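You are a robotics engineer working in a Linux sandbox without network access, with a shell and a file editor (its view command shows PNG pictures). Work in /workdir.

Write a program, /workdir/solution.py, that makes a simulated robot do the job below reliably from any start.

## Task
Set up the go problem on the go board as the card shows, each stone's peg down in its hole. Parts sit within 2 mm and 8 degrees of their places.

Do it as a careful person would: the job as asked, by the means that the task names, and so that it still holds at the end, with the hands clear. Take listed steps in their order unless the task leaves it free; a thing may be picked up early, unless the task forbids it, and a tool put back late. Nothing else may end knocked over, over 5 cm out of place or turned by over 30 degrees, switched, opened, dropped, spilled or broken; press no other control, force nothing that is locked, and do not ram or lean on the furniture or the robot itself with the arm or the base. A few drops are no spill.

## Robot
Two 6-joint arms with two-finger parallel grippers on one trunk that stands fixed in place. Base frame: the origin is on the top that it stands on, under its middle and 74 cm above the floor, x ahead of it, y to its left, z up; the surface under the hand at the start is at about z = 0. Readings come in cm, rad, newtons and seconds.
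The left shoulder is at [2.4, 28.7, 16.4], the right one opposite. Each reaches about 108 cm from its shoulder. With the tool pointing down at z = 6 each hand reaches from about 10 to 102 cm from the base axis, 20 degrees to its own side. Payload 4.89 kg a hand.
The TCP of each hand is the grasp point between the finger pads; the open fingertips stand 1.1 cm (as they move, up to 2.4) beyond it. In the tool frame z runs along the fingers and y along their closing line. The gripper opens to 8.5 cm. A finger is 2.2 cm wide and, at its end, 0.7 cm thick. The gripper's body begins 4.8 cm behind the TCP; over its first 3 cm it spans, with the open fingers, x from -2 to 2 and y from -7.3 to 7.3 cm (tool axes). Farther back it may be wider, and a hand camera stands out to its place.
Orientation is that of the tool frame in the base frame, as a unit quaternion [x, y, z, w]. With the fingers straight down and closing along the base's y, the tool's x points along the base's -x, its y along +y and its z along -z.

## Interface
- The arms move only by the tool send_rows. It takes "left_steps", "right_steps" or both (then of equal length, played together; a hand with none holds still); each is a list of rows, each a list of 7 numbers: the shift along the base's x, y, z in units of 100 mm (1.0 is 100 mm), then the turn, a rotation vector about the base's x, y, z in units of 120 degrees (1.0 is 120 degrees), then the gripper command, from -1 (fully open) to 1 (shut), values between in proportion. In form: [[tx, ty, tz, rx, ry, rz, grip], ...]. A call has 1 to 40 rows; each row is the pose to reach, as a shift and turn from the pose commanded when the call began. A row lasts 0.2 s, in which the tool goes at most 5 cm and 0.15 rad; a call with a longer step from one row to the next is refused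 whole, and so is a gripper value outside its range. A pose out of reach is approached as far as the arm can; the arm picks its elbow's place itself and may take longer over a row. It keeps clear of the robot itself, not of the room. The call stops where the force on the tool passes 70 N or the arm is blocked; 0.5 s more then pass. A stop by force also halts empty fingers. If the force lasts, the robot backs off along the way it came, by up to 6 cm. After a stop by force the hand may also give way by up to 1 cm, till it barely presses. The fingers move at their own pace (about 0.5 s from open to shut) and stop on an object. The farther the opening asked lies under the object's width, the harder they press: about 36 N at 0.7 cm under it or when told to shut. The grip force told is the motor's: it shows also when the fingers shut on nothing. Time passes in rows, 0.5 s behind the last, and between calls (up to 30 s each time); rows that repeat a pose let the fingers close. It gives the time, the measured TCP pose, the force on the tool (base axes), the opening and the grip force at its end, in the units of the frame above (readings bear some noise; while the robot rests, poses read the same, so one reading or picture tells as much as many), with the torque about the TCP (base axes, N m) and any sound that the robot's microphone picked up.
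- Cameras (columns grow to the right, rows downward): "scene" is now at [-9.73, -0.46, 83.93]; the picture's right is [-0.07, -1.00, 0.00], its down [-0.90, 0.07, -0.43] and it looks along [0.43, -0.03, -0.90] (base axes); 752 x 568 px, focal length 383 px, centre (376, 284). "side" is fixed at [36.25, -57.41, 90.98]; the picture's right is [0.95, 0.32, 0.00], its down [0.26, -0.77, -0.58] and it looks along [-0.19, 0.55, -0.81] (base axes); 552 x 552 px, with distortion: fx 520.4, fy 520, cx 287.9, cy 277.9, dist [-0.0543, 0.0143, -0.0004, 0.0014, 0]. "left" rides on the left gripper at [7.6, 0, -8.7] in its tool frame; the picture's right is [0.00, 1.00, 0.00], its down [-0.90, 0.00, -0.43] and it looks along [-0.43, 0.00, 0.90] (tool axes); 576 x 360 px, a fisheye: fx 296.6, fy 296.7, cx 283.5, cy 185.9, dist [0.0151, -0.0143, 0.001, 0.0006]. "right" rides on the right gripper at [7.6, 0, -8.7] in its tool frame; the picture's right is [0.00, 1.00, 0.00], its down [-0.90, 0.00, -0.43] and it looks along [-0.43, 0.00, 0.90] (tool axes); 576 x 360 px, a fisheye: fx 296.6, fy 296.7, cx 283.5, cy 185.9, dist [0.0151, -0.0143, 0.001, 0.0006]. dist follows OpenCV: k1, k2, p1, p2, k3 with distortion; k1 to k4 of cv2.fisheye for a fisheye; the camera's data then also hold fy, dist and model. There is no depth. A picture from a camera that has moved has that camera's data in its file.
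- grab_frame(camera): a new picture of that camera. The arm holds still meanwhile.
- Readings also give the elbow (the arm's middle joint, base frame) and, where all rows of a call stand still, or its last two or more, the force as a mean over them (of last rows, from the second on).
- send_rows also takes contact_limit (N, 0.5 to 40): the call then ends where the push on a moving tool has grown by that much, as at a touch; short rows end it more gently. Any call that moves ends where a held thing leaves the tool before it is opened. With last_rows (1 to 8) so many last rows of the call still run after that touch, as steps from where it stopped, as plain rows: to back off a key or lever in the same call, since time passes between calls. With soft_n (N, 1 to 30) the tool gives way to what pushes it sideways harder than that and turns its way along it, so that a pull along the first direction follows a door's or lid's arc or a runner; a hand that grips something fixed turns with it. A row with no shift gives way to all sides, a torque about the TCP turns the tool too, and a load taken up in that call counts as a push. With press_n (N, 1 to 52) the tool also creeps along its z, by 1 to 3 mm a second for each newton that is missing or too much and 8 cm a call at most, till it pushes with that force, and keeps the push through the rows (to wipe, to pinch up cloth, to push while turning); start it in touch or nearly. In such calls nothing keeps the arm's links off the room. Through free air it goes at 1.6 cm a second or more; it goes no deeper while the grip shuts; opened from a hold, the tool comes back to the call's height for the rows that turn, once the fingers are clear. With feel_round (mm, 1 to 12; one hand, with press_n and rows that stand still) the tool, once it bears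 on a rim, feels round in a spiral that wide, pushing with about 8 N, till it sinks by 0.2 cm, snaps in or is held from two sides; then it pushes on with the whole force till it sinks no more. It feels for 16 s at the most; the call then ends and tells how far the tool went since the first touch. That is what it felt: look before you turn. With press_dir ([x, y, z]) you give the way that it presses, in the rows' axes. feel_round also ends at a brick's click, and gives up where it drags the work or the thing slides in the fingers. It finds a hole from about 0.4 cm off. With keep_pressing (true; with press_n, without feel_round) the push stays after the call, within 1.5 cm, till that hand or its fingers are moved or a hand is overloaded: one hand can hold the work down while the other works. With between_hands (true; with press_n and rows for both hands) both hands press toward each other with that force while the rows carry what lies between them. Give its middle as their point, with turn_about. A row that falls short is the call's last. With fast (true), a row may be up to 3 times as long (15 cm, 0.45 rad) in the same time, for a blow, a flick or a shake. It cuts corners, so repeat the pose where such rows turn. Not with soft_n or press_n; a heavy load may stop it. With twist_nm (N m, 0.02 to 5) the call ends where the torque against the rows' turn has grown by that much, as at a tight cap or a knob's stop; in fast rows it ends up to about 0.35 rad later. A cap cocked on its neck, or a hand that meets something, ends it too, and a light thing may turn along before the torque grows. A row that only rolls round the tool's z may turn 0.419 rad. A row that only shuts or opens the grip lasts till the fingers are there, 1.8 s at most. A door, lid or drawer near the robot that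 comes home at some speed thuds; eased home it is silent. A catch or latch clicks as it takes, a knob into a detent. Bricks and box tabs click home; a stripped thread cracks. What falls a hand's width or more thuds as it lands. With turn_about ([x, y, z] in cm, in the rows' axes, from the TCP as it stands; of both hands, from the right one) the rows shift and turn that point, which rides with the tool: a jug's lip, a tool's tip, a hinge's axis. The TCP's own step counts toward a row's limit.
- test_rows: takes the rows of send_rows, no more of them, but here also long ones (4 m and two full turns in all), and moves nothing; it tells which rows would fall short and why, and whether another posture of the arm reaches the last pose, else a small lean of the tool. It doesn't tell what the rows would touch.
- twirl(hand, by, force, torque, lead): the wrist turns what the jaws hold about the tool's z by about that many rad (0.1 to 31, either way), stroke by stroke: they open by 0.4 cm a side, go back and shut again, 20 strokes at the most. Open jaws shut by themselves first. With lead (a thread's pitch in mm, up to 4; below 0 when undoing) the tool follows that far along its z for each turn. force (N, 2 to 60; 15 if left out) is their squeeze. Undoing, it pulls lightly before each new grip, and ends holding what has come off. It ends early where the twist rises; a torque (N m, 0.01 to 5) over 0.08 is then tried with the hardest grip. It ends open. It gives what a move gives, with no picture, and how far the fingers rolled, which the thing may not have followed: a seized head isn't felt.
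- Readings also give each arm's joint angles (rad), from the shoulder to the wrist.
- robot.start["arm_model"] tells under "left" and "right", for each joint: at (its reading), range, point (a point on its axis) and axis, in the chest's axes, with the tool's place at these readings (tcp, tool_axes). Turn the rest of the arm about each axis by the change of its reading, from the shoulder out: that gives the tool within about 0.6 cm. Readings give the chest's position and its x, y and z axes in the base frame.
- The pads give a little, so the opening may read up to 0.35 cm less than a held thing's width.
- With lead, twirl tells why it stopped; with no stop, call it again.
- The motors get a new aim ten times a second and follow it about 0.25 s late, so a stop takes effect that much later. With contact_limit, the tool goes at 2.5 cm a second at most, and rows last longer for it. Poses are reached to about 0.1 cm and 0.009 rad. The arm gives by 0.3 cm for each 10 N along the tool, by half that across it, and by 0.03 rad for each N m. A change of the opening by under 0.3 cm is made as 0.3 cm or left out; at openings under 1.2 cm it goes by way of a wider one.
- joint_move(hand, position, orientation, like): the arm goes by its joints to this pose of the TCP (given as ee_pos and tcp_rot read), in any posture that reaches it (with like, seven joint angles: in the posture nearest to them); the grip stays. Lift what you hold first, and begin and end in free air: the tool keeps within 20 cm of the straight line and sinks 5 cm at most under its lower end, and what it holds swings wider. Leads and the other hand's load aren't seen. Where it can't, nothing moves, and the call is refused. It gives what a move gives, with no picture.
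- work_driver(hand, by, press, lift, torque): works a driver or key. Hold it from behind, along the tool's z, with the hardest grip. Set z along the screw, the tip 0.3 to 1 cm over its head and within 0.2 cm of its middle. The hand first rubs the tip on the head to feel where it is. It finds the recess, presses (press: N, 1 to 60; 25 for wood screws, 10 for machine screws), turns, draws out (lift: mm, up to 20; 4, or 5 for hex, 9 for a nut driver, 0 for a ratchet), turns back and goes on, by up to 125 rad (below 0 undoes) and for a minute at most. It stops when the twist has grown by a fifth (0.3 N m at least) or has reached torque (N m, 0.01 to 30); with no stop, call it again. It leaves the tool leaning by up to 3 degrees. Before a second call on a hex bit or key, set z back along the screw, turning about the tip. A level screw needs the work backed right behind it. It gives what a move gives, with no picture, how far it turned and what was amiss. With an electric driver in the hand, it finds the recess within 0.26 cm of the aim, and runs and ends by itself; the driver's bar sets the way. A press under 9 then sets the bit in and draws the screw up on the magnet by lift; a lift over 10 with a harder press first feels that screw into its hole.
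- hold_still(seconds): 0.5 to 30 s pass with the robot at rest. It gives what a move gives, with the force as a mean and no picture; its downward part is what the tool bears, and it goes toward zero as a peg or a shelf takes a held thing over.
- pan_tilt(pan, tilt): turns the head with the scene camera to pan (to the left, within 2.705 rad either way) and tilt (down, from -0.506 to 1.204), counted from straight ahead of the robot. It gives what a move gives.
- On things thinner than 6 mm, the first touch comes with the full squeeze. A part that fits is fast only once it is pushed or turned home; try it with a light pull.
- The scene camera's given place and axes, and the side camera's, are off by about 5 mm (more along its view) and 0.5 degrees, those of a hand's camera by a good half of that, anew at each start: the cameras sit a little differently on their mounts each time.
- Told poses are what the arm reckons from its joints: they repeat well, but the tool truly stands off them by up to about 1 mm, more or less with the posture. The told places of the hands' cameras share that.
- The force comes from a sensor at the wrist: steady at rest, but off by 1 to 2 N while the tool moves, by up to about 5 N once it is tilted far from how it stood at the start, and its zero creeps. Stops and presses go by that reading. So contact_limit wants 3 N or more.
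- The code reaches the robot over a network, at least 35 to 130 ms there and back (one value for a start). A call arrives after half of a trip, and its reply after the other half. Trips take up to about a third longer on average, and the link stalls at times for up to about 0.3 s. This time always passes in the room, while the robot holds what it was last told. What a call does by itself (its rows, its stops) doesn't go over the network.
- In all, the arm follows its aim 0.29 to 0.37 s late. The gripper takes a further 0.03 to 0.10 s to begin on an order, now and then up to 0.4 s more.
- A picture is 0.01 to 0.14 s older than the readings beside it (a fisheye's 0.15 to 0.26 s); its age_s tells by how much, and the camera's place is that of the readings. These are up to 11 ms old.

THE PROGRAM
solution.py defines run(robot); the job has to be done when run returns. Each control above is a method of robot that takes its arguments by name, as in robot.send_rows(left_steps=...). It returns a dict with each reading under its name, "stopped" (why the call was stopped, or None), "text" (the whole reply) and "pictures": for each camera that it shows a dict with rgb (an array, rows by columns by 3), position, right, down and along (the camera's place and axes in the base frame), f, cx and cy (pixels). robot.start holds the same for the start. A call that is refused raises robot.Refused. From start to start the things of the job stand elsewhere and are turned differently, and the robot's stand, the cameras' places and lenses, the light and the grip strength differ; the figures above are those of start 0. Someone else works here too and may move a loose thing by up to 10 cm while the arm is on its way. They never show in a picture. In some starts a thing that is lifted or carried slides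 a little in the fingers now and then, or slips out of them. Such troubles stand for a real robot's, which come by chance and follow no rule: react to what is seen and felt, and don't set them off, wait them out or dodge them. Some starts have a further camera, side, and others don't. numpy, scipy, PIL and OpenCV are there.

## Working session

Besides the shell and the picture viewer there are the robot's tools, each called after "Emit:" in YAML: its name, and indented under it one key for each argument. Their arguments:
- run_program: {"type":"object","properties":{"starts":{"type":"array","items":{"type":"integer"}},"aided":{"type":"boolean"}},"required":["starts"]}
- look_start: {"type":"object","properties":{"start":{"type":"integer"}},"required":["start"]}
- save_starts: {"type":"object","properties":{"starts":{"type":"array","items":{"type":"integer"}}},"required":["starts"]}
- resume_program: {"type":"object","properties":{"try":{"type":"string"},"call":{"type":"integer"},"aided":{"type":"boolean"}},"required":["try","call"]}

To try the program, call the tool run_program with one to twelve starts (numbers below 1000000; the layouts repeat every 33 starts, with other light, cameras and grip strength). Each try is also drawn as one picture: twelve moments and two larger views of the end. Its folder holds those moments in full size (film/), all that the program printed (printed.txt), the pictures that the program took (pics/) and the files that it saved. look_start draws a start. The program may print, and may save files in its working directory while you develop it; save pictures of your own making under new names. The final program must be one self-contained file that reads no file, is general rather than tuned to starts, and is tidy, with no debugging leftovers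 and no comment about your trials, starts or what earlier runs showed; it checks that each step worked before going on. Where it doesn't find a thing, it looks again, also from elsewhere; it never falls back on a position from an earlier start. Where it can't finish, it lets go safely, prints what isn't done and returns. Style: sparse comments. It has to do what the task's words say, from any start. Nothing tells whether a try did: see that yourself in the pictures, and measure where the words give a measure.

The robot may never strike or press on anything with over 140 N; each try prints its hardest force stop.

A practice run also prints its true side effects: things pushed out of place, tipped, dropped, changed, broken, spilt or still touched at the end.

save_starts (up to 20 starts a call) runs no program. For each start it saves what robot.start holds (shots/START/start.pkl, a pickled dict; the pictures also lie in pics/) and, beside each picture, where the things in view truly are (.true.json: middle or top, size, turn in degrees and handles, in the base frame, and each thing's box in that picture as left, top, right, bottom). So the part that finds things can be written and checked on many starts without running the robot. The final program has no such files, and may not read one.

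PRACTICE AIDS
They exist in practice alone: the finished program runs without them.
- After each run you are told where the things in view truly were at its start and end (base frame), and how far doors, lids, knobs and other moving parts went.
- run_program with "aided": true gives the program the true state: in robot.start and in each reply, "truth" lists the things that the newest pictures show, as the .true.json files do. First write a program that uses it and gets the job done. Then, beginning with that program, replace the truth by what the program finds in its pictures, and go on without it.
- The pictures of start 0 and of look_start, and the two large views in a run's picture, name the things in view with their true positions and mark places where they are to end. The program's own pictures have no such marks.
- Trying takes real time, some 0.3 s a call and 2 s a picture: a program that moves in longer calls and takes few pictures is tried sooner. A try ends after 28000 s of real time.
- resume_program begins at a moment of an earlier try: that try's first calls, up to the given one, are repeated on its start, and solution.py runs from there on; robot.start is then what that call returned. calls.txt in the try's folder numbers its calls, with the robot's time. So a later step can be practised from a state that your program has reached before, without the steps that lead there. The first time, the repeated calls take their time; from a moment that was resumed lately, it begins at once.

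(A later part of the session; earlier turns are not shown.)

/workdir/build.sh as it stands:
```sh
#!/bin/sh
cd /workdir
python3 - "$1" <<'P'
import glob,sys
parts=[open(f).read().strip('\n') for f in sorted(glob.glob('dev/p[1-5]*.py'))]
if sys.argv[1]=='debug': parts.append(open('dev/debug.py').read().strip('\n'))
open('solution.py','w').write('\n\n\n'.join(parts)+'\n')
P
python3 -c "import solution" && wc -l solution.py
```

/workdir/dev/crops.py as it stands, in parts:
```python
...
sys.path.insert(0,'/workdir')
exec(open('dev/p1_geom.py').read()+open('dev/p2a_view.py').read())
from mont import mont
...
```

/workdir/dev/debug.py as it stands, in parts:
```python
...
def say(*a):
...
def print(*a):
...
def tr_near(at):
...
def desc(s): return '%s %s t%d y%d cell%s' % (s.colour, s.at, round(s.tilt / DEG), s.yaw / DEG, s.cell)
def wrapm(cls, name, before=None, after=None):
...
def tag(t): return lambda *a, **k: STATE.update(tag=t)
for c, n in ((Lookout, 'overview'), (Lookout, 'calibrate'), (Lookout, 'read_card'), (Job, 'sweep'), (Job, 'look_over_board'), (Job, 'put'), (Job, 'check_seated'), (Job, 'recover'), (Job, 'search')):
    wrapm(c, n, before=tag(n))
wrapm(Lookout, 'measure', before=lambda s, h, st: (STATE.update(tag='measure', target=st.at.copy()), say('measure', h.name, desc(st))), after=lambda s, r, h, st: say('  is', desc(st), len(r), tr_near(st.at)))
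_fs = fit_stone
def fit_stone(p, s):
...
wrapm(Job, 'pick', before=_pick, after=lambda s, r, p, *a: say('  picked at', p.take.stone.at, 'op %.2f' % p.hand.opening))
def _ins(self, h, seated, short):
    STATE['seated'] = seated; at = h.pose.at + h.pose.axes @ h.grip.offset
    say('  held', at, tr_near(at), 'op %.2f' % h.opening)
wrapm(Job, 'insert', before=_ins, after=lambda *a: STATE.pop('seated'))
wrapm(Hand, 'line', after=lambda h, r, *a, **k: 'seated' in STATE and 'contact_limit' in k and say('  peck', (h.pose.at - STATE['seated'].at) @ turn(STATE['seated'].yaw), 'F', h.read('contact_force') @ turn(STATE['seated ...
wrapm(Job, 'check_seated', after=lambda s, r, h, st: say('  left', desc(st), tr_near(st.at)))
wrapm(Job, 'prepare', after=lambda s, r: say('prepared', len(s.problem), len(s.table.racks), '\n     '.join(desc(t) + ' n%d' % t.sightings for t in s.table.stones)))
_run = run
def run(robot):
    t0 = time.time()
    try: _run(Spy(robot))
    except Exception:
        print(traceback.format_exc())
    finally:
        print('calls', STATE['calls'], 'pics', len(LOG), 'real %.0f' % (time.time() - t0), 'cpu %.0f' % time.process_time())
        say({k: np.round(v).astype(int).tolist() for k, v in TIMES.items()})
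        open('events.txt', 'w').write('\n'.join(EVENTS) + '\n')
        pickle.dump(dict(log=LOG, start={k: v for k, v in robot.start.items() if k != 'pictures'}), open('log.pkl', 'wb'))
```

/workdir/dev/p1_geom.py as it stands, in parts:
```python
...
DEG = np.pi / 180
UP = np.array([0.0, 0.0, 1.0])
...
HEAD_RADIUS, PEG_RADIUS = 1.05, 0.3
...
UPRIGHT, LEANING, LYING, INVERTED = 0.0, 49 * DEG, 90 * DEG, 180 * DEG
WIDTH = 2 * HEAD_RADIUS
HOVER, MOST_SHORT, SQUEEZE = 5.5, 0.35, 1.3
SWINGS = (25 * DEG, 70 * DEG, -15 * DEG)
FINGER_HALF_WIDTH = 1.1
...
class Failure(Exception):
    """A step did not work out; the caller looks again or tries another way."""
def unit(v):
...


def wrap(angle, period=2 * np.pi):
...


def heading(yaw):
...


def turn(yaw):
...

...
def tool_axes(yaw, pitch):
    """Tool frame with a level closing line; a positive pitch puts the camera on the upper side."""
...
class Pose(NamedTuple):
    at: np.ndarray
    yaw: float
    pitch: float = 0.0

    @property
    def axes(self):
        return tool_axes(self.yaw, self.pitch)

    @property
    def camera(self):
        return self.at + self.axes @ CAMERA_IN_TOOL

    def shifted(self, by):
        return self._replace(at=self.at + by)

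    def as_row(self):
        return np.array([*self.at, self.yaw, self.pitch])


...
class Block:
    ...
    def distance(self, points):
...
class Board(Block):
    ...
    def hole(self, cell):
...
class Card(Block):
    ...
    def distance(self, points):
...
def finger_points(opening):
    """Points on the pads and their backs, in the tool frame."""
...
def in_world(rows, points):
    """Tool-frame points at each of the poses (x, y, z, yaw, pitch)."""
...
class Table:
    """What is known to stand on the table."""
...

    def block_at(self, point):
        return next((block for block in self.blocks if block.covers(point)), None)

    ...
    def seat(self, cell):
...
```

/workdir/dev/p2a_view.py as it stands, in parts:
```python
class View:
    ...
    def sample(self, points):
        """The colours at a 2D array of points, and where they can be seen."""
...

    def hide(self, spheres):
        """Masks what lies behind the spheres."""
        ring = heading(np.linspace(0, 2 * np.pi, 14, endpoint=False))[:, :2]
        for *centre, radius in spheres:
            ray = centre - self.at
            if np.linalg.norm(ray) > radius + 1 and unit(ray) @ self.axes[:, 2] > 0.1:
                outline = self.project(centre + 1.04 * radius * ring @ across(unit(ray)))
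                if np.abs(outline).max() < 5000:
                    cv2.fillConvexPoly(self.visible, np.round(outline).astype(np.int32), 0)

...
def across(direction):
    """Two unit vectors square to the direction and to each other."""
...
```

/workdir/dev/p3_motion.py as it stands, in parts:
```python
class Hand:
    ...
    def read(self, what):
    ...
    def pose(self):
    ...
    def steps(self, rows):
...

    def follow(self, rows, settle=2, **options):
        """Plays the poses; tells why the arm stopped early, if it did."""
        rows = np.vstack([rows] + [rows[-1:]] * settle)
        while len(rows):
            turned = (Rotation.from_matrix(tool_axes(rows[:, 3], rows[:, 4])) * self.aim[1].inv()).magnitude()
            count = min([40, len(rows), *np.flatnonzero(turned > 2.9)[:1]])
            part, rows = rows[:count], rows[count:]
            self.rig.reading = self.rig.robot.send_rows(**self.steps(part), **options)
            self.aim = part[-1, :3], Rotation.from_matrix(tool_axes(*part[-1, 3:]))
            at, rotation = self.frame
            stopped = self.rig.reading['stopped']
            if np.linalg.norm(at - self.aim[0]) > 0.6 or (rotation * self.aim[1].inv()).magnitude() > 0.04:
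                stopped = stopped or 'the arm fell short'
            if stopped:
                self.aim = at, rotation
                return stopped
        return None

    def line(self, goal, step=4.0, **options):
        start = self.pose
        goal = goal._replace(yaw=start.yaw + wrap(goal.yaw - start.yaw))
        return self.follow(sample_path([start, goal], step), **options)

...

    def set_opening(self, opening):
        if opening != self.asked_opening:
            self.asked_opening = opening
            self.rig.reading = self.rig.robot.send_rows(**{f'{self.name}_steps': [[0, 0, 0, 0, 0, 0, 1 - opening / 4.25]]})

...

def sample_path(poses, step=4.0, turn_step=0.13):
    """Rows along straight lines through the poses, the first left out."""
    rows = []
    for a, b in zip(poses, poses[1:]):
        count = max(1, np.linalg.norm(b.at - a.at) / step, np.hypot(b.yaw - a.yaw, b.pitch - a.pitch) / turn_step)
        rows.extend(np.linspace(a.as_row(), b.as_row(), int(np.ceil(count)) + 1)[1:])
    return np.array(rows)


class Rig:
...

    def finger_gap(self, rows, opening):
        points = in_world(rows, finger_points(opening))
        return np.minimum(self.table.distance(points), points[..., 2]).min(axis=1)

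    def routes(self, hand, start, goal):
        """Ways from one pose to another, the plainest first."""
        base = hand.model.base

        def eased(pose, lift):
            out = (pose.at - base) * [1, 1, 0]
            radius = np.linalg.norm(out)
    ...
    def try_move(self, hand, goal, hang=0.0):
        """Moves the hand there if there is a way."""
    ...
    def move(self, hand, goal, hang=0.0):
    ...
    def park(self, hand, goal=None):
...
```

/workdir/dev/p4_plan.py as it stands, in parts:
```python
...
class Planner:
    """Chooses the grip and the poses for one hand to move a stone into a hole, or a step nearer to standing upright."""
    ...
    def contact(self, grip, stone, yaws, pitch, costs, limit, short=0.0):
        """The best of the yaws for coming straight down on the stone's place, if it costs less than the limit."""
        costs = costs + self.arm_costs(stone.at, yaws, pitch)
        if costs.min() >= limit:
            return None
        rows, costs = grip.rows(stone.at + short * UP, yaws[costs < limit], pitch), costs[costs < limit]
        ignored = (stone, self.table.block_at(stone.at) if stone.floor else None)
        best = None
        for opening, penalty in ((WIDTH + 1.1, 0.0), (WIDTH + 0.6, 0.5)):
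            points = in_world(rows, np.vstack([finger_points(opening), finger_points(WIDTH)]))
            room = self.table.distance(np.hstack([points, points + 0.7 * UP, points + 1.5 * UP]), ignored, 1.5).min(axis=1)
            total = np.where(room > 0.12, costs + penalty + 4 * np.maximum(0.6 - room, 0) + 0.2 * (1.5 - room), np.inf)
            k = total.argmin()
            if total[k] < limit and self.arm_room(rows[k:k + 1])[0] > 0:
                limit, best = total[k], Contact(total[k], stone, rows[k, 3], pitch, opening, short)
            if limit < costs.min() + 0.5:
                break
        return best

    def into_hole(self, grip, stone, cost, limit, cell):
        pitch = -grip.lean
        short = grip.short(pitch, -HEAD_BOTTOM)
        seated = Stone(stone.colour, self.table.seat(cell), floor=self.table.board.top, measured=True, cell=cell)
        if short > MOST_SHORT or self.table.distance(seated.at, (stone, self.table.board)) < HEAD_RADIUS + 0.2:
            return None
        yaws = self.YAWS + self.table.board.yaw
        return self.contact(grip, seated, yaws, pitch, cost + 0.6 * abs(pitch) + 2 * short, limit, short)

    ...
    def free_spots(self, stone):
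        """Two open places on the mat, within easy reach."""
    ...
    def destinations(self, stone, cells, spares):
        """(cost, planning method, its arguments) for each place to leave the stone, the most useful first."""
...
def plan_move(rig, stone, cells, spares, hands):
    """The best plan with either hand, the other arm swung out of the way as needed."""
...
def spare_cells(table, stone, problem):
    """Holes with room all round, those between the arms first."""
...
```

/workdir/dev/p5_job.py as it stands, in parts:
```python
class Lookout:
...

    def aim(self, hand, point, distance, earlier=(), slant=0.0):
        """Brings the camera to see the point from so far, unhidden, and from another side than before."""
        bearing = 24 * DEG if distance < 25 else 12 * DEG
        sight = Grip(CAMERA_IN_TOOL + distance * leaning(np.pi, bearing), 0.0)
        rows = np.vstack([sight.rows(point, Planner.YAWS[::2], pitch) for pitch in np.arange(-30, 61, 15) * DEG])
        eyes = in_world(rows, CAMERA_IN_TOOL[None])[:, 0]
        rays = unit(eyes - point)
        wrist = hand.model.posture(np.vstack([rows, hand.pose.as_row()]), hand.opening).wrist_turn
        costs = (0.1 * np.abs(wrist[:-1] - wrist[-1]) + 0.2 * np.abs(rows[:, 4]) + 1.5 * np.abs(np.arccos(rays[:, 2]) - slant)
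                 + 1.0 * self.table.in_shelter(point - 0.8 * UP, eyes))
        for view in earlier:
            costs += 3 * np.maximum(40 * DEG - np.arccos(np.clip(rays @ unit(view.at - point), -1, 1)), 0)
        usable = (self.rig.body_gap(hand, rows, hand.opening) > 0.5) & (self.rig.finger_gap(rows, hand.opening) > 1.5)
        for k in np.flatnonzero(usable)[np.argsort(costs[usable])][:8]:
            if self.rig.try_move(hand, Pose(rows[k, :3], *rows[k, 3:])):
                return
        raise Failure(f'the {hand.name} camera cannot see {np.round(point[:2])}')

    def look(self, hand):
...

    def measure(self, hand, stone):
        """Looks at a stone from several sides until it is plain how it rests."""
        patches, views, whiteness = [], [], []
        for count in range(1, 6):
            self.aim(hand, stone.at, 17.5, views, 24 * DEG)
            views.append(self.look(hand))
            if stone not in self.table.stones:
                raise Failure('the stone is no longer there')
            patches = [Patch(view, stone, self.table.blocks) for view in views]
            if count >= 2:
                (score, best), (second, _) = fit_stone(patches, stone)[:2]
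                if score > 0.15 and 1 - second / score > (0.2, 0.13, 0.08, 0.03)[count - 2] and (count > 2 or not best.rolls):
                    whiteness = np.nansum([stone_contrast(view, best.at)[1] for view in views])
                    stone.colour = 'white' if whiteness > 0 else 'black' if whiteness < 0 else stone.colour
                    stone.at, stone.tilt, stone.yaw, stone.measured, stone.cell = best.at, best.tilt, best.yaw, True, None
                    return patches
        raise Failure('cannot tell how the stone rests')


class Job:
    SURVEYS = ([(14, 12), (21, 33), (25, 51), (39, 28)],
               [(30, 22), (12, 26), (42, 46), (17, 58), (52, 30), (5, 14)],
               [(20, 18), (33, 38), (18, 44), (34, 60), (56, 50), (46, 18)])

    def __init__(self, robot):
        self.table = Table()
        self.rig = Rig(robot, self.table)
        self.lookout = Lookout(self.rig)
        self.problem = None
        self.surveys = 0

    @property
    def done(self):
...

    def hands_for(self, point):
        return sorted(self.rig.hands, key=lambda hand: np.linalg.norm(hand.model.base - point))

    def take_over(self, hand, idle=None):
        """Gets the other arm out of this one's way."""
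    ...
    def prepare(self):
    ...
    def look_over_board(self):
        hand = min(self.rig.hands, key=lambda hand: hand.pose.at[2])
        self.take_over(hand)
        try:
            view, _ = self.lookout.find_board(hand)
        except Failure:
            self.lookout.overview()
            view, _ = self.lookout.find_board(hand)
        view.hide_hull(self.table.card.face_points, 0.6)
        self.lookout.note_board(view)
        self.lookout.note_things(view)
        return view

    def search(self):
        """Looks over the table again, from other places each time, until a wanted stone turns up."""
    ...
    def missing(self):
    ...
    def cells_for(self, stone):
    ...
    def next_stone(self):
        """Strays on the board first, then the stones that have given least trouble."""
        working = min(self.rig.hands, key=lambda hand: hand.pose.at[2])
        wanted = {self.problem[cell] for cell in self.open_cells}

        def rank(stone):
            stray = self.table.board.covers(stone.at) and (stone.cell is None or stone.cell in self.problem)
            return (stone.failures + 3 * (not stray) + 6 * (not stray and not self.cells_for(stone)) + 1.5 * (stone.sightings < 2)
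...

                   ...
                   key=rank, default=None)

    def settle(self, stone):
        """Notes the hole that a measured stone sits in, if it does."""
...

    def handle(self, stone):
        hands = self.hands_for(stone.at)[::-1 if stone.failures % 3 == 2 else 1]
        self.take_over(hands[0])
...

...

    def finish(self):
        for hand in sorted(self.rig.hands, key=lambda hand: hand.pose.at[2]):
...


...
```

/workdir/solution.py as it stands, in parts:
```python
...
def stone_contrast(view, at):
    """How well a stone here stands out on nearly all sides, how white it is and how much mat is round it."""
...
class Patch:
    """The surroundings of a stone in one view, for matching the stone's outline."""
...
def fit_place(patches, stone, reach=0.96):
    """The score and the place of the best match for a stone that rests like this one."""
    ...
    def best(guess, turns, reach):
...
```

```bash
cd /workdir; cut -c1-520 runs/012_start0/events.txt | tail -n +11
```

```text
[64/19] measure right white [ 36.   -23.25   1.1 ] t0 y0 cellNone
[70/21]   fits 0:0.75 49:0.48 180:0.39 90:0.37
[70/21]   is white [ 36.17 -23.24   1.3 ] t0 y0 cellNone 2 truth white [36.2, -23.3, 1.1] t0
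[70/21]   plan c0.3 right idle25 y119 p0 off[0.   0.   1.99] h1.0 o3.2 -> (2, 3) y157 p0 o3.2 s0.15
[77/22]   picked at [ 36.17 -23.24   1.3 ] op 2.08
[82/24]    held [30.79  3.83  5.22] truth white [30.8, 3.8, 5.0] t1
[83/24]   above (0, 0) [0.02 0.02 1.51] F [0.  0.  0.1] op 2.08
[84/24]     lim 3 False [ 0.05 -0.    0.19] F [0.37 0.15 0.3 ] op 2.08
[86/24]   above (0.1, 0) [0.14 0.04 1.52] F [-0.3  0.2 -1.3] op 2.08
[87/24]     lim 3 True [0.07 0.02 0.6 ] F [-1.02 -0.42 -0.2 ] op 2.08
[88/24]     lim 8 False [ 0.1  -0.02  0.22] F [-4.  -0.8  1.2] op 2.08
[90/24]   above (-0.1, 0) [-0.04  0.05  1.58] F [-0.21  0.24  0.3 ] op 2.08
[91/24]     lim 3 True [0.02 0.05 0.22] F [ 0.13 -0.05 -0.4 ] op 2.08
[92/24]     lim 8 False [-0.01  0.04  0.24] F [2.8 1.6 0.1] op 2.08
[94/24]   above (0, 0.1) [-0.05  0.09  1.56] F [-0.15 -0.17 -0.3 ] op 2.08
[95/24]     lim 3 True [-0.01  0.04  0.63] F [ 0.7 -0.9  0.1] op 2.08
[96/24]     lim 8 False [-0.02  0.    0.3 ] F [ 1.47 -2.75  1.1 ] op 2.08
[98/24]   above (0, -0.1) [ 0.01 -0.06  1.54] F [ 0.01 -0.54 -0.5 ] op 2.08
[99/24]     lim 3 True [ 0.02 -0.07  0.61] F [ 0.28  0.12 -0.6 ] op 2.08
[100/24]     lim 8 False [ 0.03 -0.03  0.21] F [3.02 2.12 2.1 ] op 2.08
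[102/24]   above (0.2, 0) [ 0.13 -0.03  1.51] F [-0.6  0.4 -0.3] op 2.08
[103/24]     lim 3 True [ 0.1  -0.02  0.34] F [-0.82 -0.12  0.  ] op 2.08
[104/24]     lim 8 False [ 0.11 -0.01  0.29] F [-3.52 -0.92  1.4 ] op 2.08
[106/24]   above (-0.2, 0) [-0.19 -0.    1.57] F [-0.3  0.2 -0.3] op 2.08
[107/24]     lim 3 True [-0.19 -0.04  0.9 ] F [0.18 0.08 0.6 ] op 2.08
[108/24]     lim 8 True [-0.22 -0.04  0.9 ] F [ 0.08 -0.72  1.2 ] op 2.08
[109/24]     lim 14 False [-0.03  0.03  0.63] F [ 6.83  0.24 11.4 ] op 2.08
[111/24]   above (0, 0.2) [-0.    0.26  1.53] F [0.32 0.02 0.  ] op 2.08
[112/24]     lim 3 True [0.01 0.31 0.9 ] F [-0.42  0.48  1.  ] op 2.08
[113/24]     lim 8 False [0.08 0.08 0.23] F [ 0.5 -2.5  1.9] op 2.08
[115/24]   above (0, -0.2) [ 0.01 -0.25  1.46] F [-0.65  0.27  0.3 ] op 2.08
[116/24]     lim 3 True [-0.   -0.21  0.81] F [-0.19  0.46  0.7 ] op 2.08
[117/24]     lim 8 True [-0.01 -0.2   0.81] F [-0.31  0.74  0.8 ] op 2.08
[118/24]     lim 14 True [-0.05 -0.21  0.8 ] F [-1.12  0.08  1.1 ] op 2.08
[121/25]    held [30.81  3.83  5.18] truth white [30.9, 3.8, 5.0] t0
[123/25]   last [0.02 0.   0.11] F [0.  0.  0.2] op 2.08
[126/26]   left white [30.78  3.83  3.21] t0 y0 cell(2, 3) truth white [30.9, 3.8, 3.0] t0
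[126/26] measure right white [ 24.46 -37.52   1.1 ] t0 y0 cellNone
[132/28]   fits 0:0.67 49:0.38 180:0.33 90:0.29
[132/28]   is white [ 24.44 -37.39   1.3 ] t0 y0 cellNone 2 truth white [24.5, -37.4, 1.1] t0
[132/28]   plan c1.4 right idle25 y179 p-14 off[0.3  0.   1.99] h1.0 o3.2 -> (1, 5) y-37 p-14 o3.2 s0.33
[139/29]   picked at [ 24.42 -37.39   1.3 ] op 2.08
[144/31]    held [36.42  6.65  5.14] truth white [36.3, 6.7, 4.9] t0
[146/31]   (0, 0) touch True [ 0.   -0.01  0.69] F [ 1.99 -1.12  0.8 ] op 2.08
[147/31]   STOP stopped in row 1 (right hand): it sank and bears again, or is held from two sides; the commanded pose is now the measured one {}
[147/31]     feel 23 real 5.3 sim [ 0.26 -0.18  0.29] F [0.94 0.09 1.8 ] op 2.08
[147/31]        t: 221.9 left_ee_pos: [44.34, 45.0, 43.98] left_tcp_rot: [-0.215, 0.977, 0.002, -0.001] left_contact_force: [0.0, 0.0, -0.8] left_mean force: [-0.05, -0.05, -0.61] left_ft_torque: [-0.01, 0.02, -0.01] left_opening: 8.53 left_grip_force: 0.1 left_joint angles: [-0.431, -0.276, 0.0, 1.566, 1.288, 1.574, 0.002] left_elbow: [-4.2, 36.51, 57.3] right_ee_pos: [36.38, 6.46, 5.45] right_tcp_rot: [0.317, 0.941, -0.035, 0.112]
[150/32]    held [36.44  6.68  5.16] truth white [36.3, 6.8, 4.9] t0
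[152/32]   (0.15, 0) touch True [0.12 0.04 0.88] F [1.   0.01 0.7 ] op 2.08
[153/32]   STOP stopped in row 1 (right hand): it sank and bears again, or is held from two sides; the commanded pose is now the measured one {}
[153/32]     feel 17 real 3.9 sim [ 0.2  -0.12  0.29] F [ 1.91 -0.68  0.9 ] op 2.08
[153/32]        t: 232.2 left_ee_pos: [44.34, 45.0, 43.98] left_tcp_rot: [-0.215, 0.977, 0.002, -0.001] left_contact_force: [0.0, -0.1, -0.6] left_mean force: [-0.06, -0.13, -0.59] left_ft_torque: [-0.01, 0.02, -0.01] left_opening: 8.53 left_grip_force: 0.1 left_joint angles: [-0.433, -0.276, 0.0, 1.566, 1.288, 1.574, 0.002] left_elbow: [-4.2, 36.51, 57.3] right_ee_pos: [36.37, 6.54, 5.45] right_tcp_rot: [0.32, 0.94, -0.04, 0.115] r
[156/33]    held [36.42  6.65  5.14] truth white [36.3, 6.7, 4.9] t0
[158/33]   (0, 0.3) touch True [0.   0.37 0.95] F [ 1.12 -0.15  0.9 ] op 2.08
[159/33]   STOP stopped in row 1 (right hand): it sank and bears again, or is held from two sides; the commanded pose is now the measured one {}
[159/33]     feel 33 real 8.3 sim [ 0.19 -0.08  0.29] F [ 0.03 -0.86  1.7 ] op 2.08
[159/33]        t: 246.7 left_ee_pos: [44.34, 45.0, 43.98] left_tcp_rot: [-0.215, 0.977, 0.001, 0.0] left_contact_force: [-0.2, 0.0, -0.9] left_mean force: [-0.12, -0.06, -0.68] left_ft_torque: [-0.02, -0.02, -0.01] left_opening: 8.53 left_grip_force: 0.0 left_joint angles: [-0.431, -0.276, 0.0, 1.566, 1.288, 1.573, 0.002] left_elbow: [-4.2, 36.51, 57.3] right_ee_pos: [36.39, 6.58, 5.45] right_tcp_rot: [0.32, 0.939, -0.041, 0.117] r
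[162/34]    held [36.46  6.66  5.15] truth white [36.4, 6.7, 4.9] t0
[164/34]   (-0.4, 0) touch True [-0.36  0.03  0.93] F [ 1.38 -0.32  1.3 ] op 2.08
[165/34]   STOP stopped in row 1 (right hand): it sank and bears again, or is held from two sides; the commanded pose is now the measured one {}
[165/34]     feel 33 real 8.4 sim [ 0.13 -0.11  0.28] F [ 0.84 -0.11  2.1 ] op 2.08
[165/34]        t: 261.4 left_ee_pos: [44.34, 45.0, 43.98] left_tcp_rot: [-0.215, 0.977, 0.001, 0.0] left_contact_force: [-0.3, 0.0, -0.8] left_mean force: [-0.2, -0.09, -0.73] left_ft_torque: [-0.02, -0.03, -0.01] left_opening: 8.53 left_grip_force: 0.0 left_joint angles: [-0.433, -0.276, 0.0, 1.566, 1.288, 1.573, 0.002] left_elbow: [-4.2, 36.51, 57.3] right_ee_pos: [36.32, 6.59, 5.44] right_tcp_rot: [0.319, 0.939, -0.042, 0.119] r
[168/35]    held [36.39  6.65  5.15] truth white [36.3, 6.7, 4.9] t0
[170/35]   last [ 0.01 -0.07  0.84] F [1.86 0.04 1.  ] op 2.08
[173/36]   left white [36.45  6.49  3.19] t0 y0 cell(1, 5) truth white [36.4, 6.5, 3.0] t0
[173/36] measure right white [ 20.41 -36.77   1.1 ] t0 y0 cellNone
[179/38]   fits 0:0.58 49:0.39 90:0.30 180:0.28
[179/38]   is white [ 20.42 -36.79   1.3 ] t0 y0 cellNone 2 truth white [20.5, -36.8, 1.1] t0
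[181/38]   plan c1.7 left idle14 y-90 p0 off[0.   0.   1.99] h1.0 o3.2 -> (6, 1) y-52 p0 o3.2 s0.15
[189/39]   picked at [ 20.44 -36.85   1.3 ] op 2.04
[194/41]    held [25.29 -7.59  5.17] truth white [25.2, -7.5, 4.9] t0
[196/41]   (0, 0) touch False [0.09 0.03 0.13] F [-0.3 -0.4 -0.5] op 2.04
[197/41]     feel 104 real 17.4 sim [0.24 0.   0.06] F [-1.06 -2.21  8.9 ] op 2.04
[197/41]        t: 332.4 left_ee_pos: [25.36, -7.75, 5.25] left_tcp_rot: [0.453, 0.891, 0.001, -0.002] left_contact_force: [-2.4, -0.5, 8.9] left_mean force: [-0.7, 1.06, 7.1] left_ft_torque: [-0.16, -0.03, -0.01] left_opening: 2.04 left_grip_force: 35.6 left_joint angles: [0.946, 0.325, 0.0, 2.014, 2.334, 1.571, 0.005] left_elbow: [13.3, 30.6, 56.7] right_ee_pos: [37.27, -19.76, 43.98] right_tcp_rot: [-0.13, 0.992, 0.002, 0.002] ri
[200/42]    held [25.17 -7.45  4.81] truth white [25.1, -7.3, 4.6] t0
[202/42]   (0.15, 0) touch True [-0.01  0.06  0.81] F [ 0.03 -0.78 -0.2 ] op 2.04
[203/42]   STOP stopped in row 1 (left hand): it sank and bears again, or is held from two sides; the commanded pose is now the measured one {}
[203/42]     feel 22 real 4.3 sim [0.17 0.   0.07] F [ 0.22 -0.54  0.6 ] op 2.04
[203/42]        t: 342.2 left_ee_pos: [25.32, -7.7, 5.26] left_tcp_rot: [0.444, 0.896, 0.0, -0.002] left_contact_force: [-0.3, -0.5, 0.6] left_mean force: [-0.89, -1.99, 6.04] left_ft_torque: [-0.06, -0.13, 0.02] left_opening: 2.04 left_grip_force: 35.8 left_joint angles: [0.944, 0.323, 0.0, 2.016, 2.335, 1.569, 0.024] left_elbow: [13.3, 30.7, 56.71] right_ee_pos: [37.27, -19.76, 43.97] right_tcp_rot: [-0.13, 0.992, 0.002, 0.002] ri
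[206/43]    held [25.24 -7.57  5.19] truth white [25.2, -7.4, 5.0] t0
[208/43]   (0, 0.3) touch True [0.06 0.3  0.86] F [ 0.01 -0.64  0.  ] op 2.04
[209/43]   STOP stopped in row 1 (left hand): it sank and bears again, or is held from two sides; the commanded pose is now the measured one {}
[209/43]     feel 22 real 4.3 sim [0.21 0.09 0.08] F [ 0.12 -0.34  0.7 ] op 2.04
[209/43]        t: 352.9 left_ee_pos: [25.41, -7.68, 5.27] left_tcp_rot: [0.444, 0.896, -0.001, -0.001] left_contact_force: [-0.2, -0.3, 0.7] left_mean force: [-1.89, -0.53, 6.66] left_ft_torque: [-0.07, -0.09, 0.0] left_opening: 2.04 left_grip_force: 35.3 left_joint angles: [0.942, 0.323, 0.0, 2.018, 2.337, 1.569, 0.023] left_elbow: [13.31, 30.68, 56.7] right_ee_pos: [37.27, -19.76, 43.97] right_tcp_rot: [-0.13, 0.992, 0.002, 0.002
[212/44]    held [25.2  -7.55  5.15] truth white [25.1, -7.4, 4.9] t0
[214/44]   (-0.4, 0) touch True [-0.36  0.02  0.86] F [-0.04 -0.22  0.1 ] op 2.04
[215/44]   STOP stopped in row 1 (left hand): it sank and bears again, or is held from two sides; the commanded pose is now the measured one {}
[215/44]     feel 40 real 7.9 sim [-0.05 -0.01  0.12] F [ 0.61 -0.85  1.  ] op 2.04
[215/44]        t: 367.1 left_ee_pos: [25.17, -7.53, 5.31] left_tcp_rot: [0.444, 0.896, 0.001, 0.01] left_contact_force: [-0.3, -1.0, 1.0] left_mean force: [0.79, -0.84, 6.79] left_ft_torque: [-0.01, -0.09, 0.02] left_opening: 2.04 left_grip_force: 35.4 left_joint angles: [0.951, 0.312, 0.0, 2.035, 2.365, 1.583, 0.033] left_elbow: [13.01, 30.88, 56.8] right_ee_pos: [37.27, -19.76, 43.97] right_tcp_rot: [-0.13, 0.992, 0.002, 0.002] r
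[218/45]    held [25.18 -7.53  5.24] truth white [25.2, -7.5, 5.1] t11
[220/45]   last [-0.    0.01  0.17] F [0.04 0.22 0.1 ] op 2.04
[223/46]   left white [25.26 -7.59  3.21] t0 y0 cell(6, 1) truth white [25.3, -7.6, 3.0] t0
[227/46] PRINT Not done: black on B2, black on B4, black on C2, black on D3, white on D4, black on E2, white on E3
[227/46] PRINT Traceback (most recent call last):
  File "solution.py", line 1664, in run
    try: _run(Spy(robot))
         ~~~~^^^^^^^^^^^^
  File "solution.py", line 1591, in run
    job.work()
    ~~~~~~~~^^
  File "solution.py", line 1563, in work
    self.handle(stone)
    ~~~~~~~~~~~^^^^^^^
  File "solution.py", line 1442, in handle
    self.put(plan)
    ~~~~~~~~^^^^^^
  File "solution.py", line 1634, in new
    r = old(self, *a, **k)
  File "solution.py", line 1497, in put
    self.check_seated(hand, stone)
    ~~~~~~~~~~~~~~~~~^^^^^^^^^^^^^
  File "solution.py", line 1709, in cs
    if N[0]>=3: raise RuntimeError('enough')
                ^^^^^^^^^^^^^^^^^^^^^^^^^^^^
RuntimeError: enough

[227/46] PRINT calls 227 pics 46 real 1223 cpu 17
[227/46] {'send_rows': [104, 556, 250], 'test_rows': [36, 39, 0], 'grab_frame': [46, 91, 0], 'send_rows/limit': [33, 227, 75], 'send_rows/press': [8, 295, 60]}
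```

```bash
cd /workdir; cat > dev/edit.py <<'E'
def sub(p,a,b):
    p='/workdir/dev/'+p; s=open(p).read(); assert s.count(a)==1,(p,a,s.count(a)); open(p,'w').write(s.replace(a,b))
def between(p,a,z,b):
    p='/workdir/dev/'+p; s=open(p).read(); assert s.count(a)==1,(p,a,s.count(a)); i=s.index(a); j=s.index(z,i) if z else len(s); open(p,'w').write(s[:i]+b+s[j:])
E
python3 - <<'E'
exec(open('/workdir/dev/edit.py').read())
between('p3_motion.py','    def follow(self','    def line(self','''    def follow(self, rows, settle=1, **options):
        """Plays the poses; tells why the arm stopped early, if it did."""
        rows = np.vstack([rows] + [rows[-1:]] * settle)
        while len(rows):
            turned = (Rotation.from_matrix(tool_axes(rows[:, 3], rows[:, 4])) * self.aim[1].inv()).magnitude()
            count = min([40, len(rows), *np.flatnonzero(turned > 2.9)[:1]])
            part, rows = rows[:count], rows[count:]
            self.rig.reading = self.rig.robot.send_rows(**self.steps(part), **options)
            self.aim = part[-1, :3], Rotation.from_matrix(tool_axes(*part[-1, 3:]))
            at, rotation = self.frame
            stopped = self.rig.reading['stopped']
            if np.linalg.norm(at - self.aim[0]) > 0.6 or (rotation * self.aim[1].inv()).magnitude() > 0.04:
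                stopped = stopped or 'the arm fell short'
            if stopped:
                self.aim = at, rotation
                return stopped
        if settle:
            self.aim = self.frame  # counting from where the tool rests cancels the arm's steady error
        return None

''')
between('p3_motion.py','    def line(self','    def set_opening','''    def line(self, goal, step=ROW_STEP, **options):
        start = self.pose
        goal = goal._replace(yaw=start.yaw + wrap(goal.yaw - start.yaw))
        return self.follow(sample_path([start, goal], step), **options)

    def lower(self, goal, limit):
        """Comes straight down on the goal; tells whether something was touched before it."""
        stopped = self.line(goal, step=0.5, settle=0, contact_limit=limit)
        if stopped:
            self.aim = np.array([*goal.at[:2], self.pose.at[2]]), Rotation.from_matrix(goal.axes)
        return bool(stopped)

    def rise(self, height, settle=0):
        self.line(self.pose.shifted(height * UP), step=1.5, settle=settle)

''')
sub('p3_motion.py','def sample_path(poses, step=4.0, turn_step=0.13):','def sample_path(poses, step=ROW_STEP, turn_step=ROW_TURN):')
sub('p1_geom.py','SWINGS = (','ROW_STEP, ROW_TURN = 4.6, 0.14\nSWINGS = (')
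sub('p3_motion.py','''    def finger_gap(self, rows, opening):
        points = in_world(rows, finger_points(opening))
        return np.minimum(self.table.distance(points), points[..., 2]).min(axis=1)
''','''    def finger_gap(self, rows, opening):
        points = in_world(rows, finger_points(opening))
        return np.minimum(self.table.distance(points), points[..., 2]).min(axis=1)

    def room_beside(self, rows, opening, stone):
        """How far the fingers stay from other things when they come down on a stone's place, and close or open."""
        points = in_world(rows, np.vstack([finger_points(opening), finger_points(WIDTH)]))
        ignored = (stone, self.table.block_at(stone.at) if stone.floor else None)
        return self.table.distance(np.hstack([points, points + 0.7 * UP, points + 1.5 * UP]), ignored, 1.5).min(axis=1)
''')
sub('p4_plan.py','''        ignored = (stone, self.table.block_at(stone.at) if stone.floor else None)
''','')
sub('p4_plan.py','''            points = in_world(rows, np.vstack([finger_points(opening), finger_points(WIDTH)]))
            room = self.table.distance(np.hstack([points, points + 0.7 * UP, points + 1.5 * UP]), ignored, 1.5).min(axis=1)
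''','''            room = self.rig.room_beside(rows, opening, stone)
''')
between('p5_job.py','    def handle(self, stone):','    def finish(self):','''    def measure(self, stone, hands):
        """Has the stone measured by the first hand that can see it well."""
        for hand in hands:
            self.take_over(hand)
            hand.set_opening(WIDTH + 1.1)
            patches = self.lookout.measure(hand, stone)
            if patches:
                self.settle(stone)
                return patches
        raise Failure('cannot tell how the stone rests')

    def handle(self, stone):
        hands = self.hands_for(stone.at)[::-1 if stone.failures % 3 == 2 else 1]
        patches = self.measure(stone, hands)
        if stone not in self.loose:
            return
        plan = plan_move(self.rig, stone, self.cells_for(stone), spare_cells(self.table, stone, self.problem), hands)
        if plan is None:
            raise Failure('there is no room to take the stone')
        self.take_over(plan.hand, plan.idle)
        self.pick(plan, patches)
        try:
            self.put(plan, plan.leave, holes=True)
        except Failure:
            if plan.hand.grip:
                stone.failures += 1
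                self.put(plan, self.other_place(plan, holes=False), holes=False)
            raise

    def pick(self, plan, patches):
        hand, (_, stone, yaw, pitch, opening, _) = plan.hand, plan.take
        hand.set_opening(opening)
        self.rig.move(hand, plan.grip.pose(stone.at + HOVER * UP, yaw, pitch))
        last = Patch(self.lookout.look(hand), stone, self.table.blocks)
        score, seen = fit_place([last], stone, 0.64)
        if stone not in self.table.stones or score < 0.1 or np.linalg.norm(seen.at - stone.at) > 0.35:
            raise Failure('the stone has moved')
        stone.at = fit_place([*patches, last, last], stone, 0.32)[1].at
        grasp = plan.grip.pose(stone.at, yaw, pitch)
        if self.rig.room_beside(grasp.as_row()[None], opening, stone)[0] < 0:
            raise Failure('something is in the way of the fingers')
        hand.line(grasp.shifted(3 * UP), settle=0)
        if hand.lower(grasp, 5) and hand.pose.at[2] > grasp.at[2] + 0.15:
            hand.rise(HOVER)
            raise Failure('the fingers met something')
        hand.set_opening(SQUEEZE)
        if not hand.holds_stone:
            hand.set_opening(opening)
            hand.rise(HOVER)
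            raise Failure('the fingers did not get the stone by its rim')
        self.table.stones.remove(stone)
        hand.grip = plan.grip
        hand.rise(max(self.table.seat((0, 0))[2] + 3.3 - stone.at[2], 3.3))
        self.check_hold(hand)

    def check_hold(self, hand):
        if not hand.holds_stone:
            hand.grip = None
            hand.set_opening(WIDTH + 1.1)
            raise Failure('the stone slipped out')

    def other_place(self, plan, holes):
        """A new place for the stone in the hand, as things stand now."""
        stone, planner = plan.take.stone, Planner(self.rig, plan.hand, plan.idle)
        places = planner.destinations(stone, self.cells_for(stone), spare_cells(self.table, stone, self.problem)) if holes else []
        places += [(9.0, planner.onto_mat, (spot, lean)) for spot in planner.free_spots(stone)
                   for lean in (UPRIGHT, LEANING, -LEANING, LYING, -LYING, INVERTED)]
        leave = planner.leave(plan.grip, stone, places, 30.0)
        if leave is None:
            raise Failure('there is no place for the stone')
        return leave

    def put(self, plan, leave, holes):
        """Carries the stone over its place and leaves it there, once a look shows that nothing has changed."""
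        hand, grip = plan.hand, plan.grip
        for _ in range(4):
            stone = leave.stone
            try:
                self.rig.move(hand, grip.pose(stone.at + (HOVER - 1) * UP, leave.yaw, leave.pitch), hang=0.8)
            finally:
                self.check_hold(hand)
            view = self.lookout.look(hand)
            planned, stone.at = stone.at, self.table.seat(stone.cell) if stone.cell else stone.at
            rest = grip.pose(stone.at, leave.yaw, leave.pitch)
            if stone.cell and not view.empty_cells:
                self.look_over_board()
            elif (np.linalg.norm(stone.at - planned) < 0.5 and self.table.is_free(stone.at, stone.floor)
                  and self.rig.room_beside(rest.shifted(leave.short * UP).as_row()[None], leave.opening, stone)[0] > 0):
                break
            leave = self.other_place(plan, holes)
        else:
            raise Failure('the place for the stone does not stay free')
        if stone.cell:
            self.insert(hand, rest, leave.short)
        else:
            hand.line(rest.shifted(2.0 * UP), settle=0)
            hand.lower(rest.shifted(leave.short * UP), 4)
        hand.set_opening(leave.opening)
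        hand.grip = None
        stone.sightings, stone.failures = 2, plan.take.stone.failures
        self.table.stones.append(stone)
        hand.rise(HOVER, settle=1)
        if stone.cell:
            self.check_seated([stone], [self.lookout.look(hand)])

    def insert(self, hand, seated, short):
        """Lowers the peg into its hole. On the hole's rim it follows the rim's push; beside it, it tries again nearby."""
        for along, aside in self.PECKS:
            aim = seated.shifted(turn(seated.yaw) @ (along, aside, 0))
            hand.line(aim.shifted(1.7 * UP))
            free = hand.read('contact_force')
            hand.lower(aim.shifted(short * UP), 5)
            for pushes in range(5):
                self.check_hold(hand)
                height = hand.pose.at[2] - seated.at[2]
                if height < max(short + 0.1, 0.45):
                    return
                if height > 1.6 or pushes == (2 if height > 0.8 else 4):
                    break
                hand.line(aim.shifted(max(height - 0.25, short) * UP), settle=0)
                aim = aim.shifted(np.clip(0.02 * (hand.read('contact_force') - free), -0.1, 0.1) * [1, 1, 0])
            hand.rise(max(1.5 - height, 0.5))
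        hand.rise(3)
        raise Failure('the peg does not find the hole')

    def check_seated(self, stones, views):
        """Marks the stones that do not show at their seats, to be measured anew."""
        for stone in stones:
            score, seen = fit_place([Patch(view, stone) for view in views], stone, 0.64)
            if score < 0.15 or np.linalg.norm(seen.at - stone.at) > 0.15:
                stone.cell, stone.measured = None, False

    def inspect(self):
        """Checks the finished board from above, and each stone's height from the side."""
        self.look_over_board()
        hand, views = self.working_hand, []
        for _ in range(2):
            self.lookout.aim(hand, self.table.seat(np.mean(list(self.problem), axis=0)), 24, views, 35 * DEG)
            views.append(self.lookout.look(hand))
            self.check_seated([stone for stone in self.table.stones if stone.cell and views[-1].shows(stone.at, 1.3)], views[-1:])

    def recover(self, stone):
        """Looks round the place of a mishap."""
        hand = self.working_hand
        stone.failures += 1
        with contextlib.suppress(Failure):
            self.lookout.aim(hand, hand.pose.at * [1, 1, 0], 30)
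            self.lookout.look(hand)
        self.look_over_board()

    def work(self):
        self.prepare()
        inspections = 0
        for _ in range(50):
            stone = self.next_stone()
            try:
                if self.missing() and self.surveys < 7 and not (stone and self.cells_for(stone)):
                    self.search()
                elif stone and (self.open_cells or stone.failures < 2):
                    try:
                        self.handle(stone)
                    except Failure as failure:
                        print(f'Trying again: {failure}.')
                        self.recover(stone)
                elif self.open_cells or inspections == 3:
                    return
                else:
                    inspections += 1
                    self.inspect()
                    if not self.open_cells and not self.next_stone():
                        return
            except Failure as failure:
                print(f'Trying again: {failure}.')

''')
sub('p5_job.py','''    def __init__(self, robot):
        self.table = Table()''','''    PECKS = [(0, 0), (0.25, 0), (-0.25, 0), (0, 0.25), (0, -0.25), (0.5, 0), (-0.5, 0), (0.75, 0), (-0.75, 0)]

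    def __init__(self, robot):
        self.table = Table()''')
sub('p5_job.py','''(46, 18)])

    PECKS''','''(46, 18)])
    PECKS''')
sub('p5_job.py','''    def hands_for(self, point):''','''    @property
    def working_hand(self):
        return min(self.rig.hands, key=lambda hand: (not hand.grip, hand.pose.at[2]))

    def hands_for(self, point):''')
sub('p5_job.py','''        hand = min(self.rig.hands, key=lambda hand: hand.pose.at[2])
        self.take_over(hand)
        try:''','''        hand = self.working_hand
        self.take_over(hand)
        try:''')
sub('p5_job.py','''        working = min(self.rig.hands, key=lambda hand: hand.pose.at[2])
''','''        working = self.working_hand
''')
between('p5_job.py','    def measure(self, hand, stone):','class Job','''    def measure(self, hand, stone):
        """Looks at a stone from several sides until it is plain how it rests; gives its patches, or None."""
        views = []
        for count in range(1, 6):
            if not self.try_aim(hand, stone.at, 17.5, views, 24 * DEG):
                break
            views.append(self.look(hand))
            if stone not in self.table.stones:
                raise Failure('the stone is no longer there')
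            patches = [Patch(view, stone, self.table.blocks) for view in views]
            if count >= 2:
                (score, best), (second, _) = fit_stone(patches, stone)[:2]
                if score > 0.15 and 1 - second / score > (0.2, 0.13, 0.08, 0.03)[count - 2] and (count > 2 or not best.rolls):
                    whiteness = np.nansum([stone_contrast(view, best.at)[1] for view in views])
                    stone.colour = 'white' if whiteness > 0 else 'black' if whiteness < 0 else stone.colour
                    stone.at, stone.tilt, stone.yaw, stone.measured, stone.cell = best.at, best.tilt, best.yaw, True, None
                    return patches
        return None


''')
sub('p5_job.py','    def aim(self, hand, point, distance, earlier=(), slant=0.0):','    def try_aim(self, hand, point, distance, earlier=(), slant=0.0):')
sub('p5_job.py','''        for k in np.flatnonzero(usable)[np.argsort(costs[usable])][:8]:
            if self.rig.try_move(hand, Pose(rows[k, :3], *rows[k, 3:])):
                return
        raise Failure(f'the {hand.name} camera cannot see {np.round(point[:2])}')
''','''        return any(self.rig.try_move(hand, Pose(row[:3], *row[3:])) for row in rows[usable][np.argsort(costs[usable])][:8])

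    def aim(self, hand, point, *how):
        if not self.try_aim(hand, point, *how):
            raise Failure(f'the {hand.name} camera cannot see {np.round(point[:2])}')
''')
sub('p1_geom.py','''    def block_at(self, point):''','''    def is_free(self, at, floor, without=None):
        """Whether a stone has room here."""
        return self.distance(at, (without, self.block_at(at) if floor else None)) > HEAD_RADIUS + 0.2

    def block_at(self, point):''')
sub('p4_plan.py','self.table.distance(seated.at, (stone, self.table.board)) < HEAD_RADIUS + 0.2','not self.table.is_free(seated.at, seated.floor, stone)')
sub('p2a_view.py','''    def hide(self, spheres):''','''    def shows(self, at, radius):
        ring = heading(np.arange(8) * np.pi / 4)[:, :2] @ across(unit(at - self.at))
        return self.sample(at + radius * ring[None])[1].all()

    def hide(self, spheres):''')
# debug
between('debug.py','def _ins(self',"wrapm(Job, 'prepare'",'''def _ins(self, h, seated, short):
    STATE['seated'] = seated; at = h.pose.at + h.pose.axes @ h.grip.offset
    say('  held', at, tr_near(at), 'op %.2f' % h.opening)
_insert = Job.insert
def insert(self, *a):
    _ins(self, *a)
    try: _insert(self, *a)
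    finally: STATE.pop('seated')
Job.insert = insert
wrapm(Job, 'check_hold', before=lambda s, h: 'seated' in STATE and say('  peck', (h.pose.at - STATE['seated'].at) @ turn(STATE['seated'].yaw), 'F', h.read('contact_force') @ turn(STATE['seated'].yaw)))
def _seated(self, r, stones, views):
    for st in stones:
        if len(stones) == 1 or not st.cell: say('  left', desc(st), tr_near(st.at))
    if len(stones) > 1: say('  inspected', len(stones))
wrapm(Job, 'check_seated', after=_seated)
wrapm(Job, 'other_place', after=lambda s, r, p, holes: say('  other place', holes, desc(r.stone)))
''')
sub('debug.py',"len(r), tr_near","len(r or ()), tr_near")
sub('debug.py',"(Job, 'check_seated'), (Job, 'recover')","(Job, 'inspect'), (Job, 'recover')")
E
./build.sh debug; python3 -m pyflakes solution.py 2>/dev/null | head
```

```text
1736 solution.py
```

```bash
cd /workdir; python3 - <<'E'
exec(open('/workdir/dev/edit.py').read())
sub('p5_job.py','''        self.pick(plan, patches)
        try:
            self.put(plan, plan.leave, holes=True)
        except Failure:
            if plan.hand.grip:
                stone.failures += 1
                self.put(plan, self.other_place(plan, holes=False), holes=False)
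            raise
''','''        self.plan = plan
        self.pick(plan, patches)
        self.put(plan, plan.leave, holes=True)
''')
sub('p5_job.py','''                if self.missing() and self.surveys < 7''','''                if self.working_hand.grip:
                    self.put(self.plan, self.other_place(self.plan, holes=False), holes=False)
                elif self.missing() and self.surveys < 7''')
sub('p5_job.py','''        self.problem = None
''','''        self.problem = self.plan = None
''')
sub('p5_job.py','''            with contextlib.suppress(Failure):
                self.rig.park(hand)
        if self.problem''','''            if hand.grip:
                hand.lower(hand.pose.shifted((1.5 - hand.pose.at[2]) * UP), 4)
                hand.set_opening(WIDTH + 1.1)
                hand.rise(HOVER)
            with contextlib.suppress(Failure):
                self.rig.park(hand)
        if self.problem''')
E
./build.sh debug
```

```text
1737 solution.py
```

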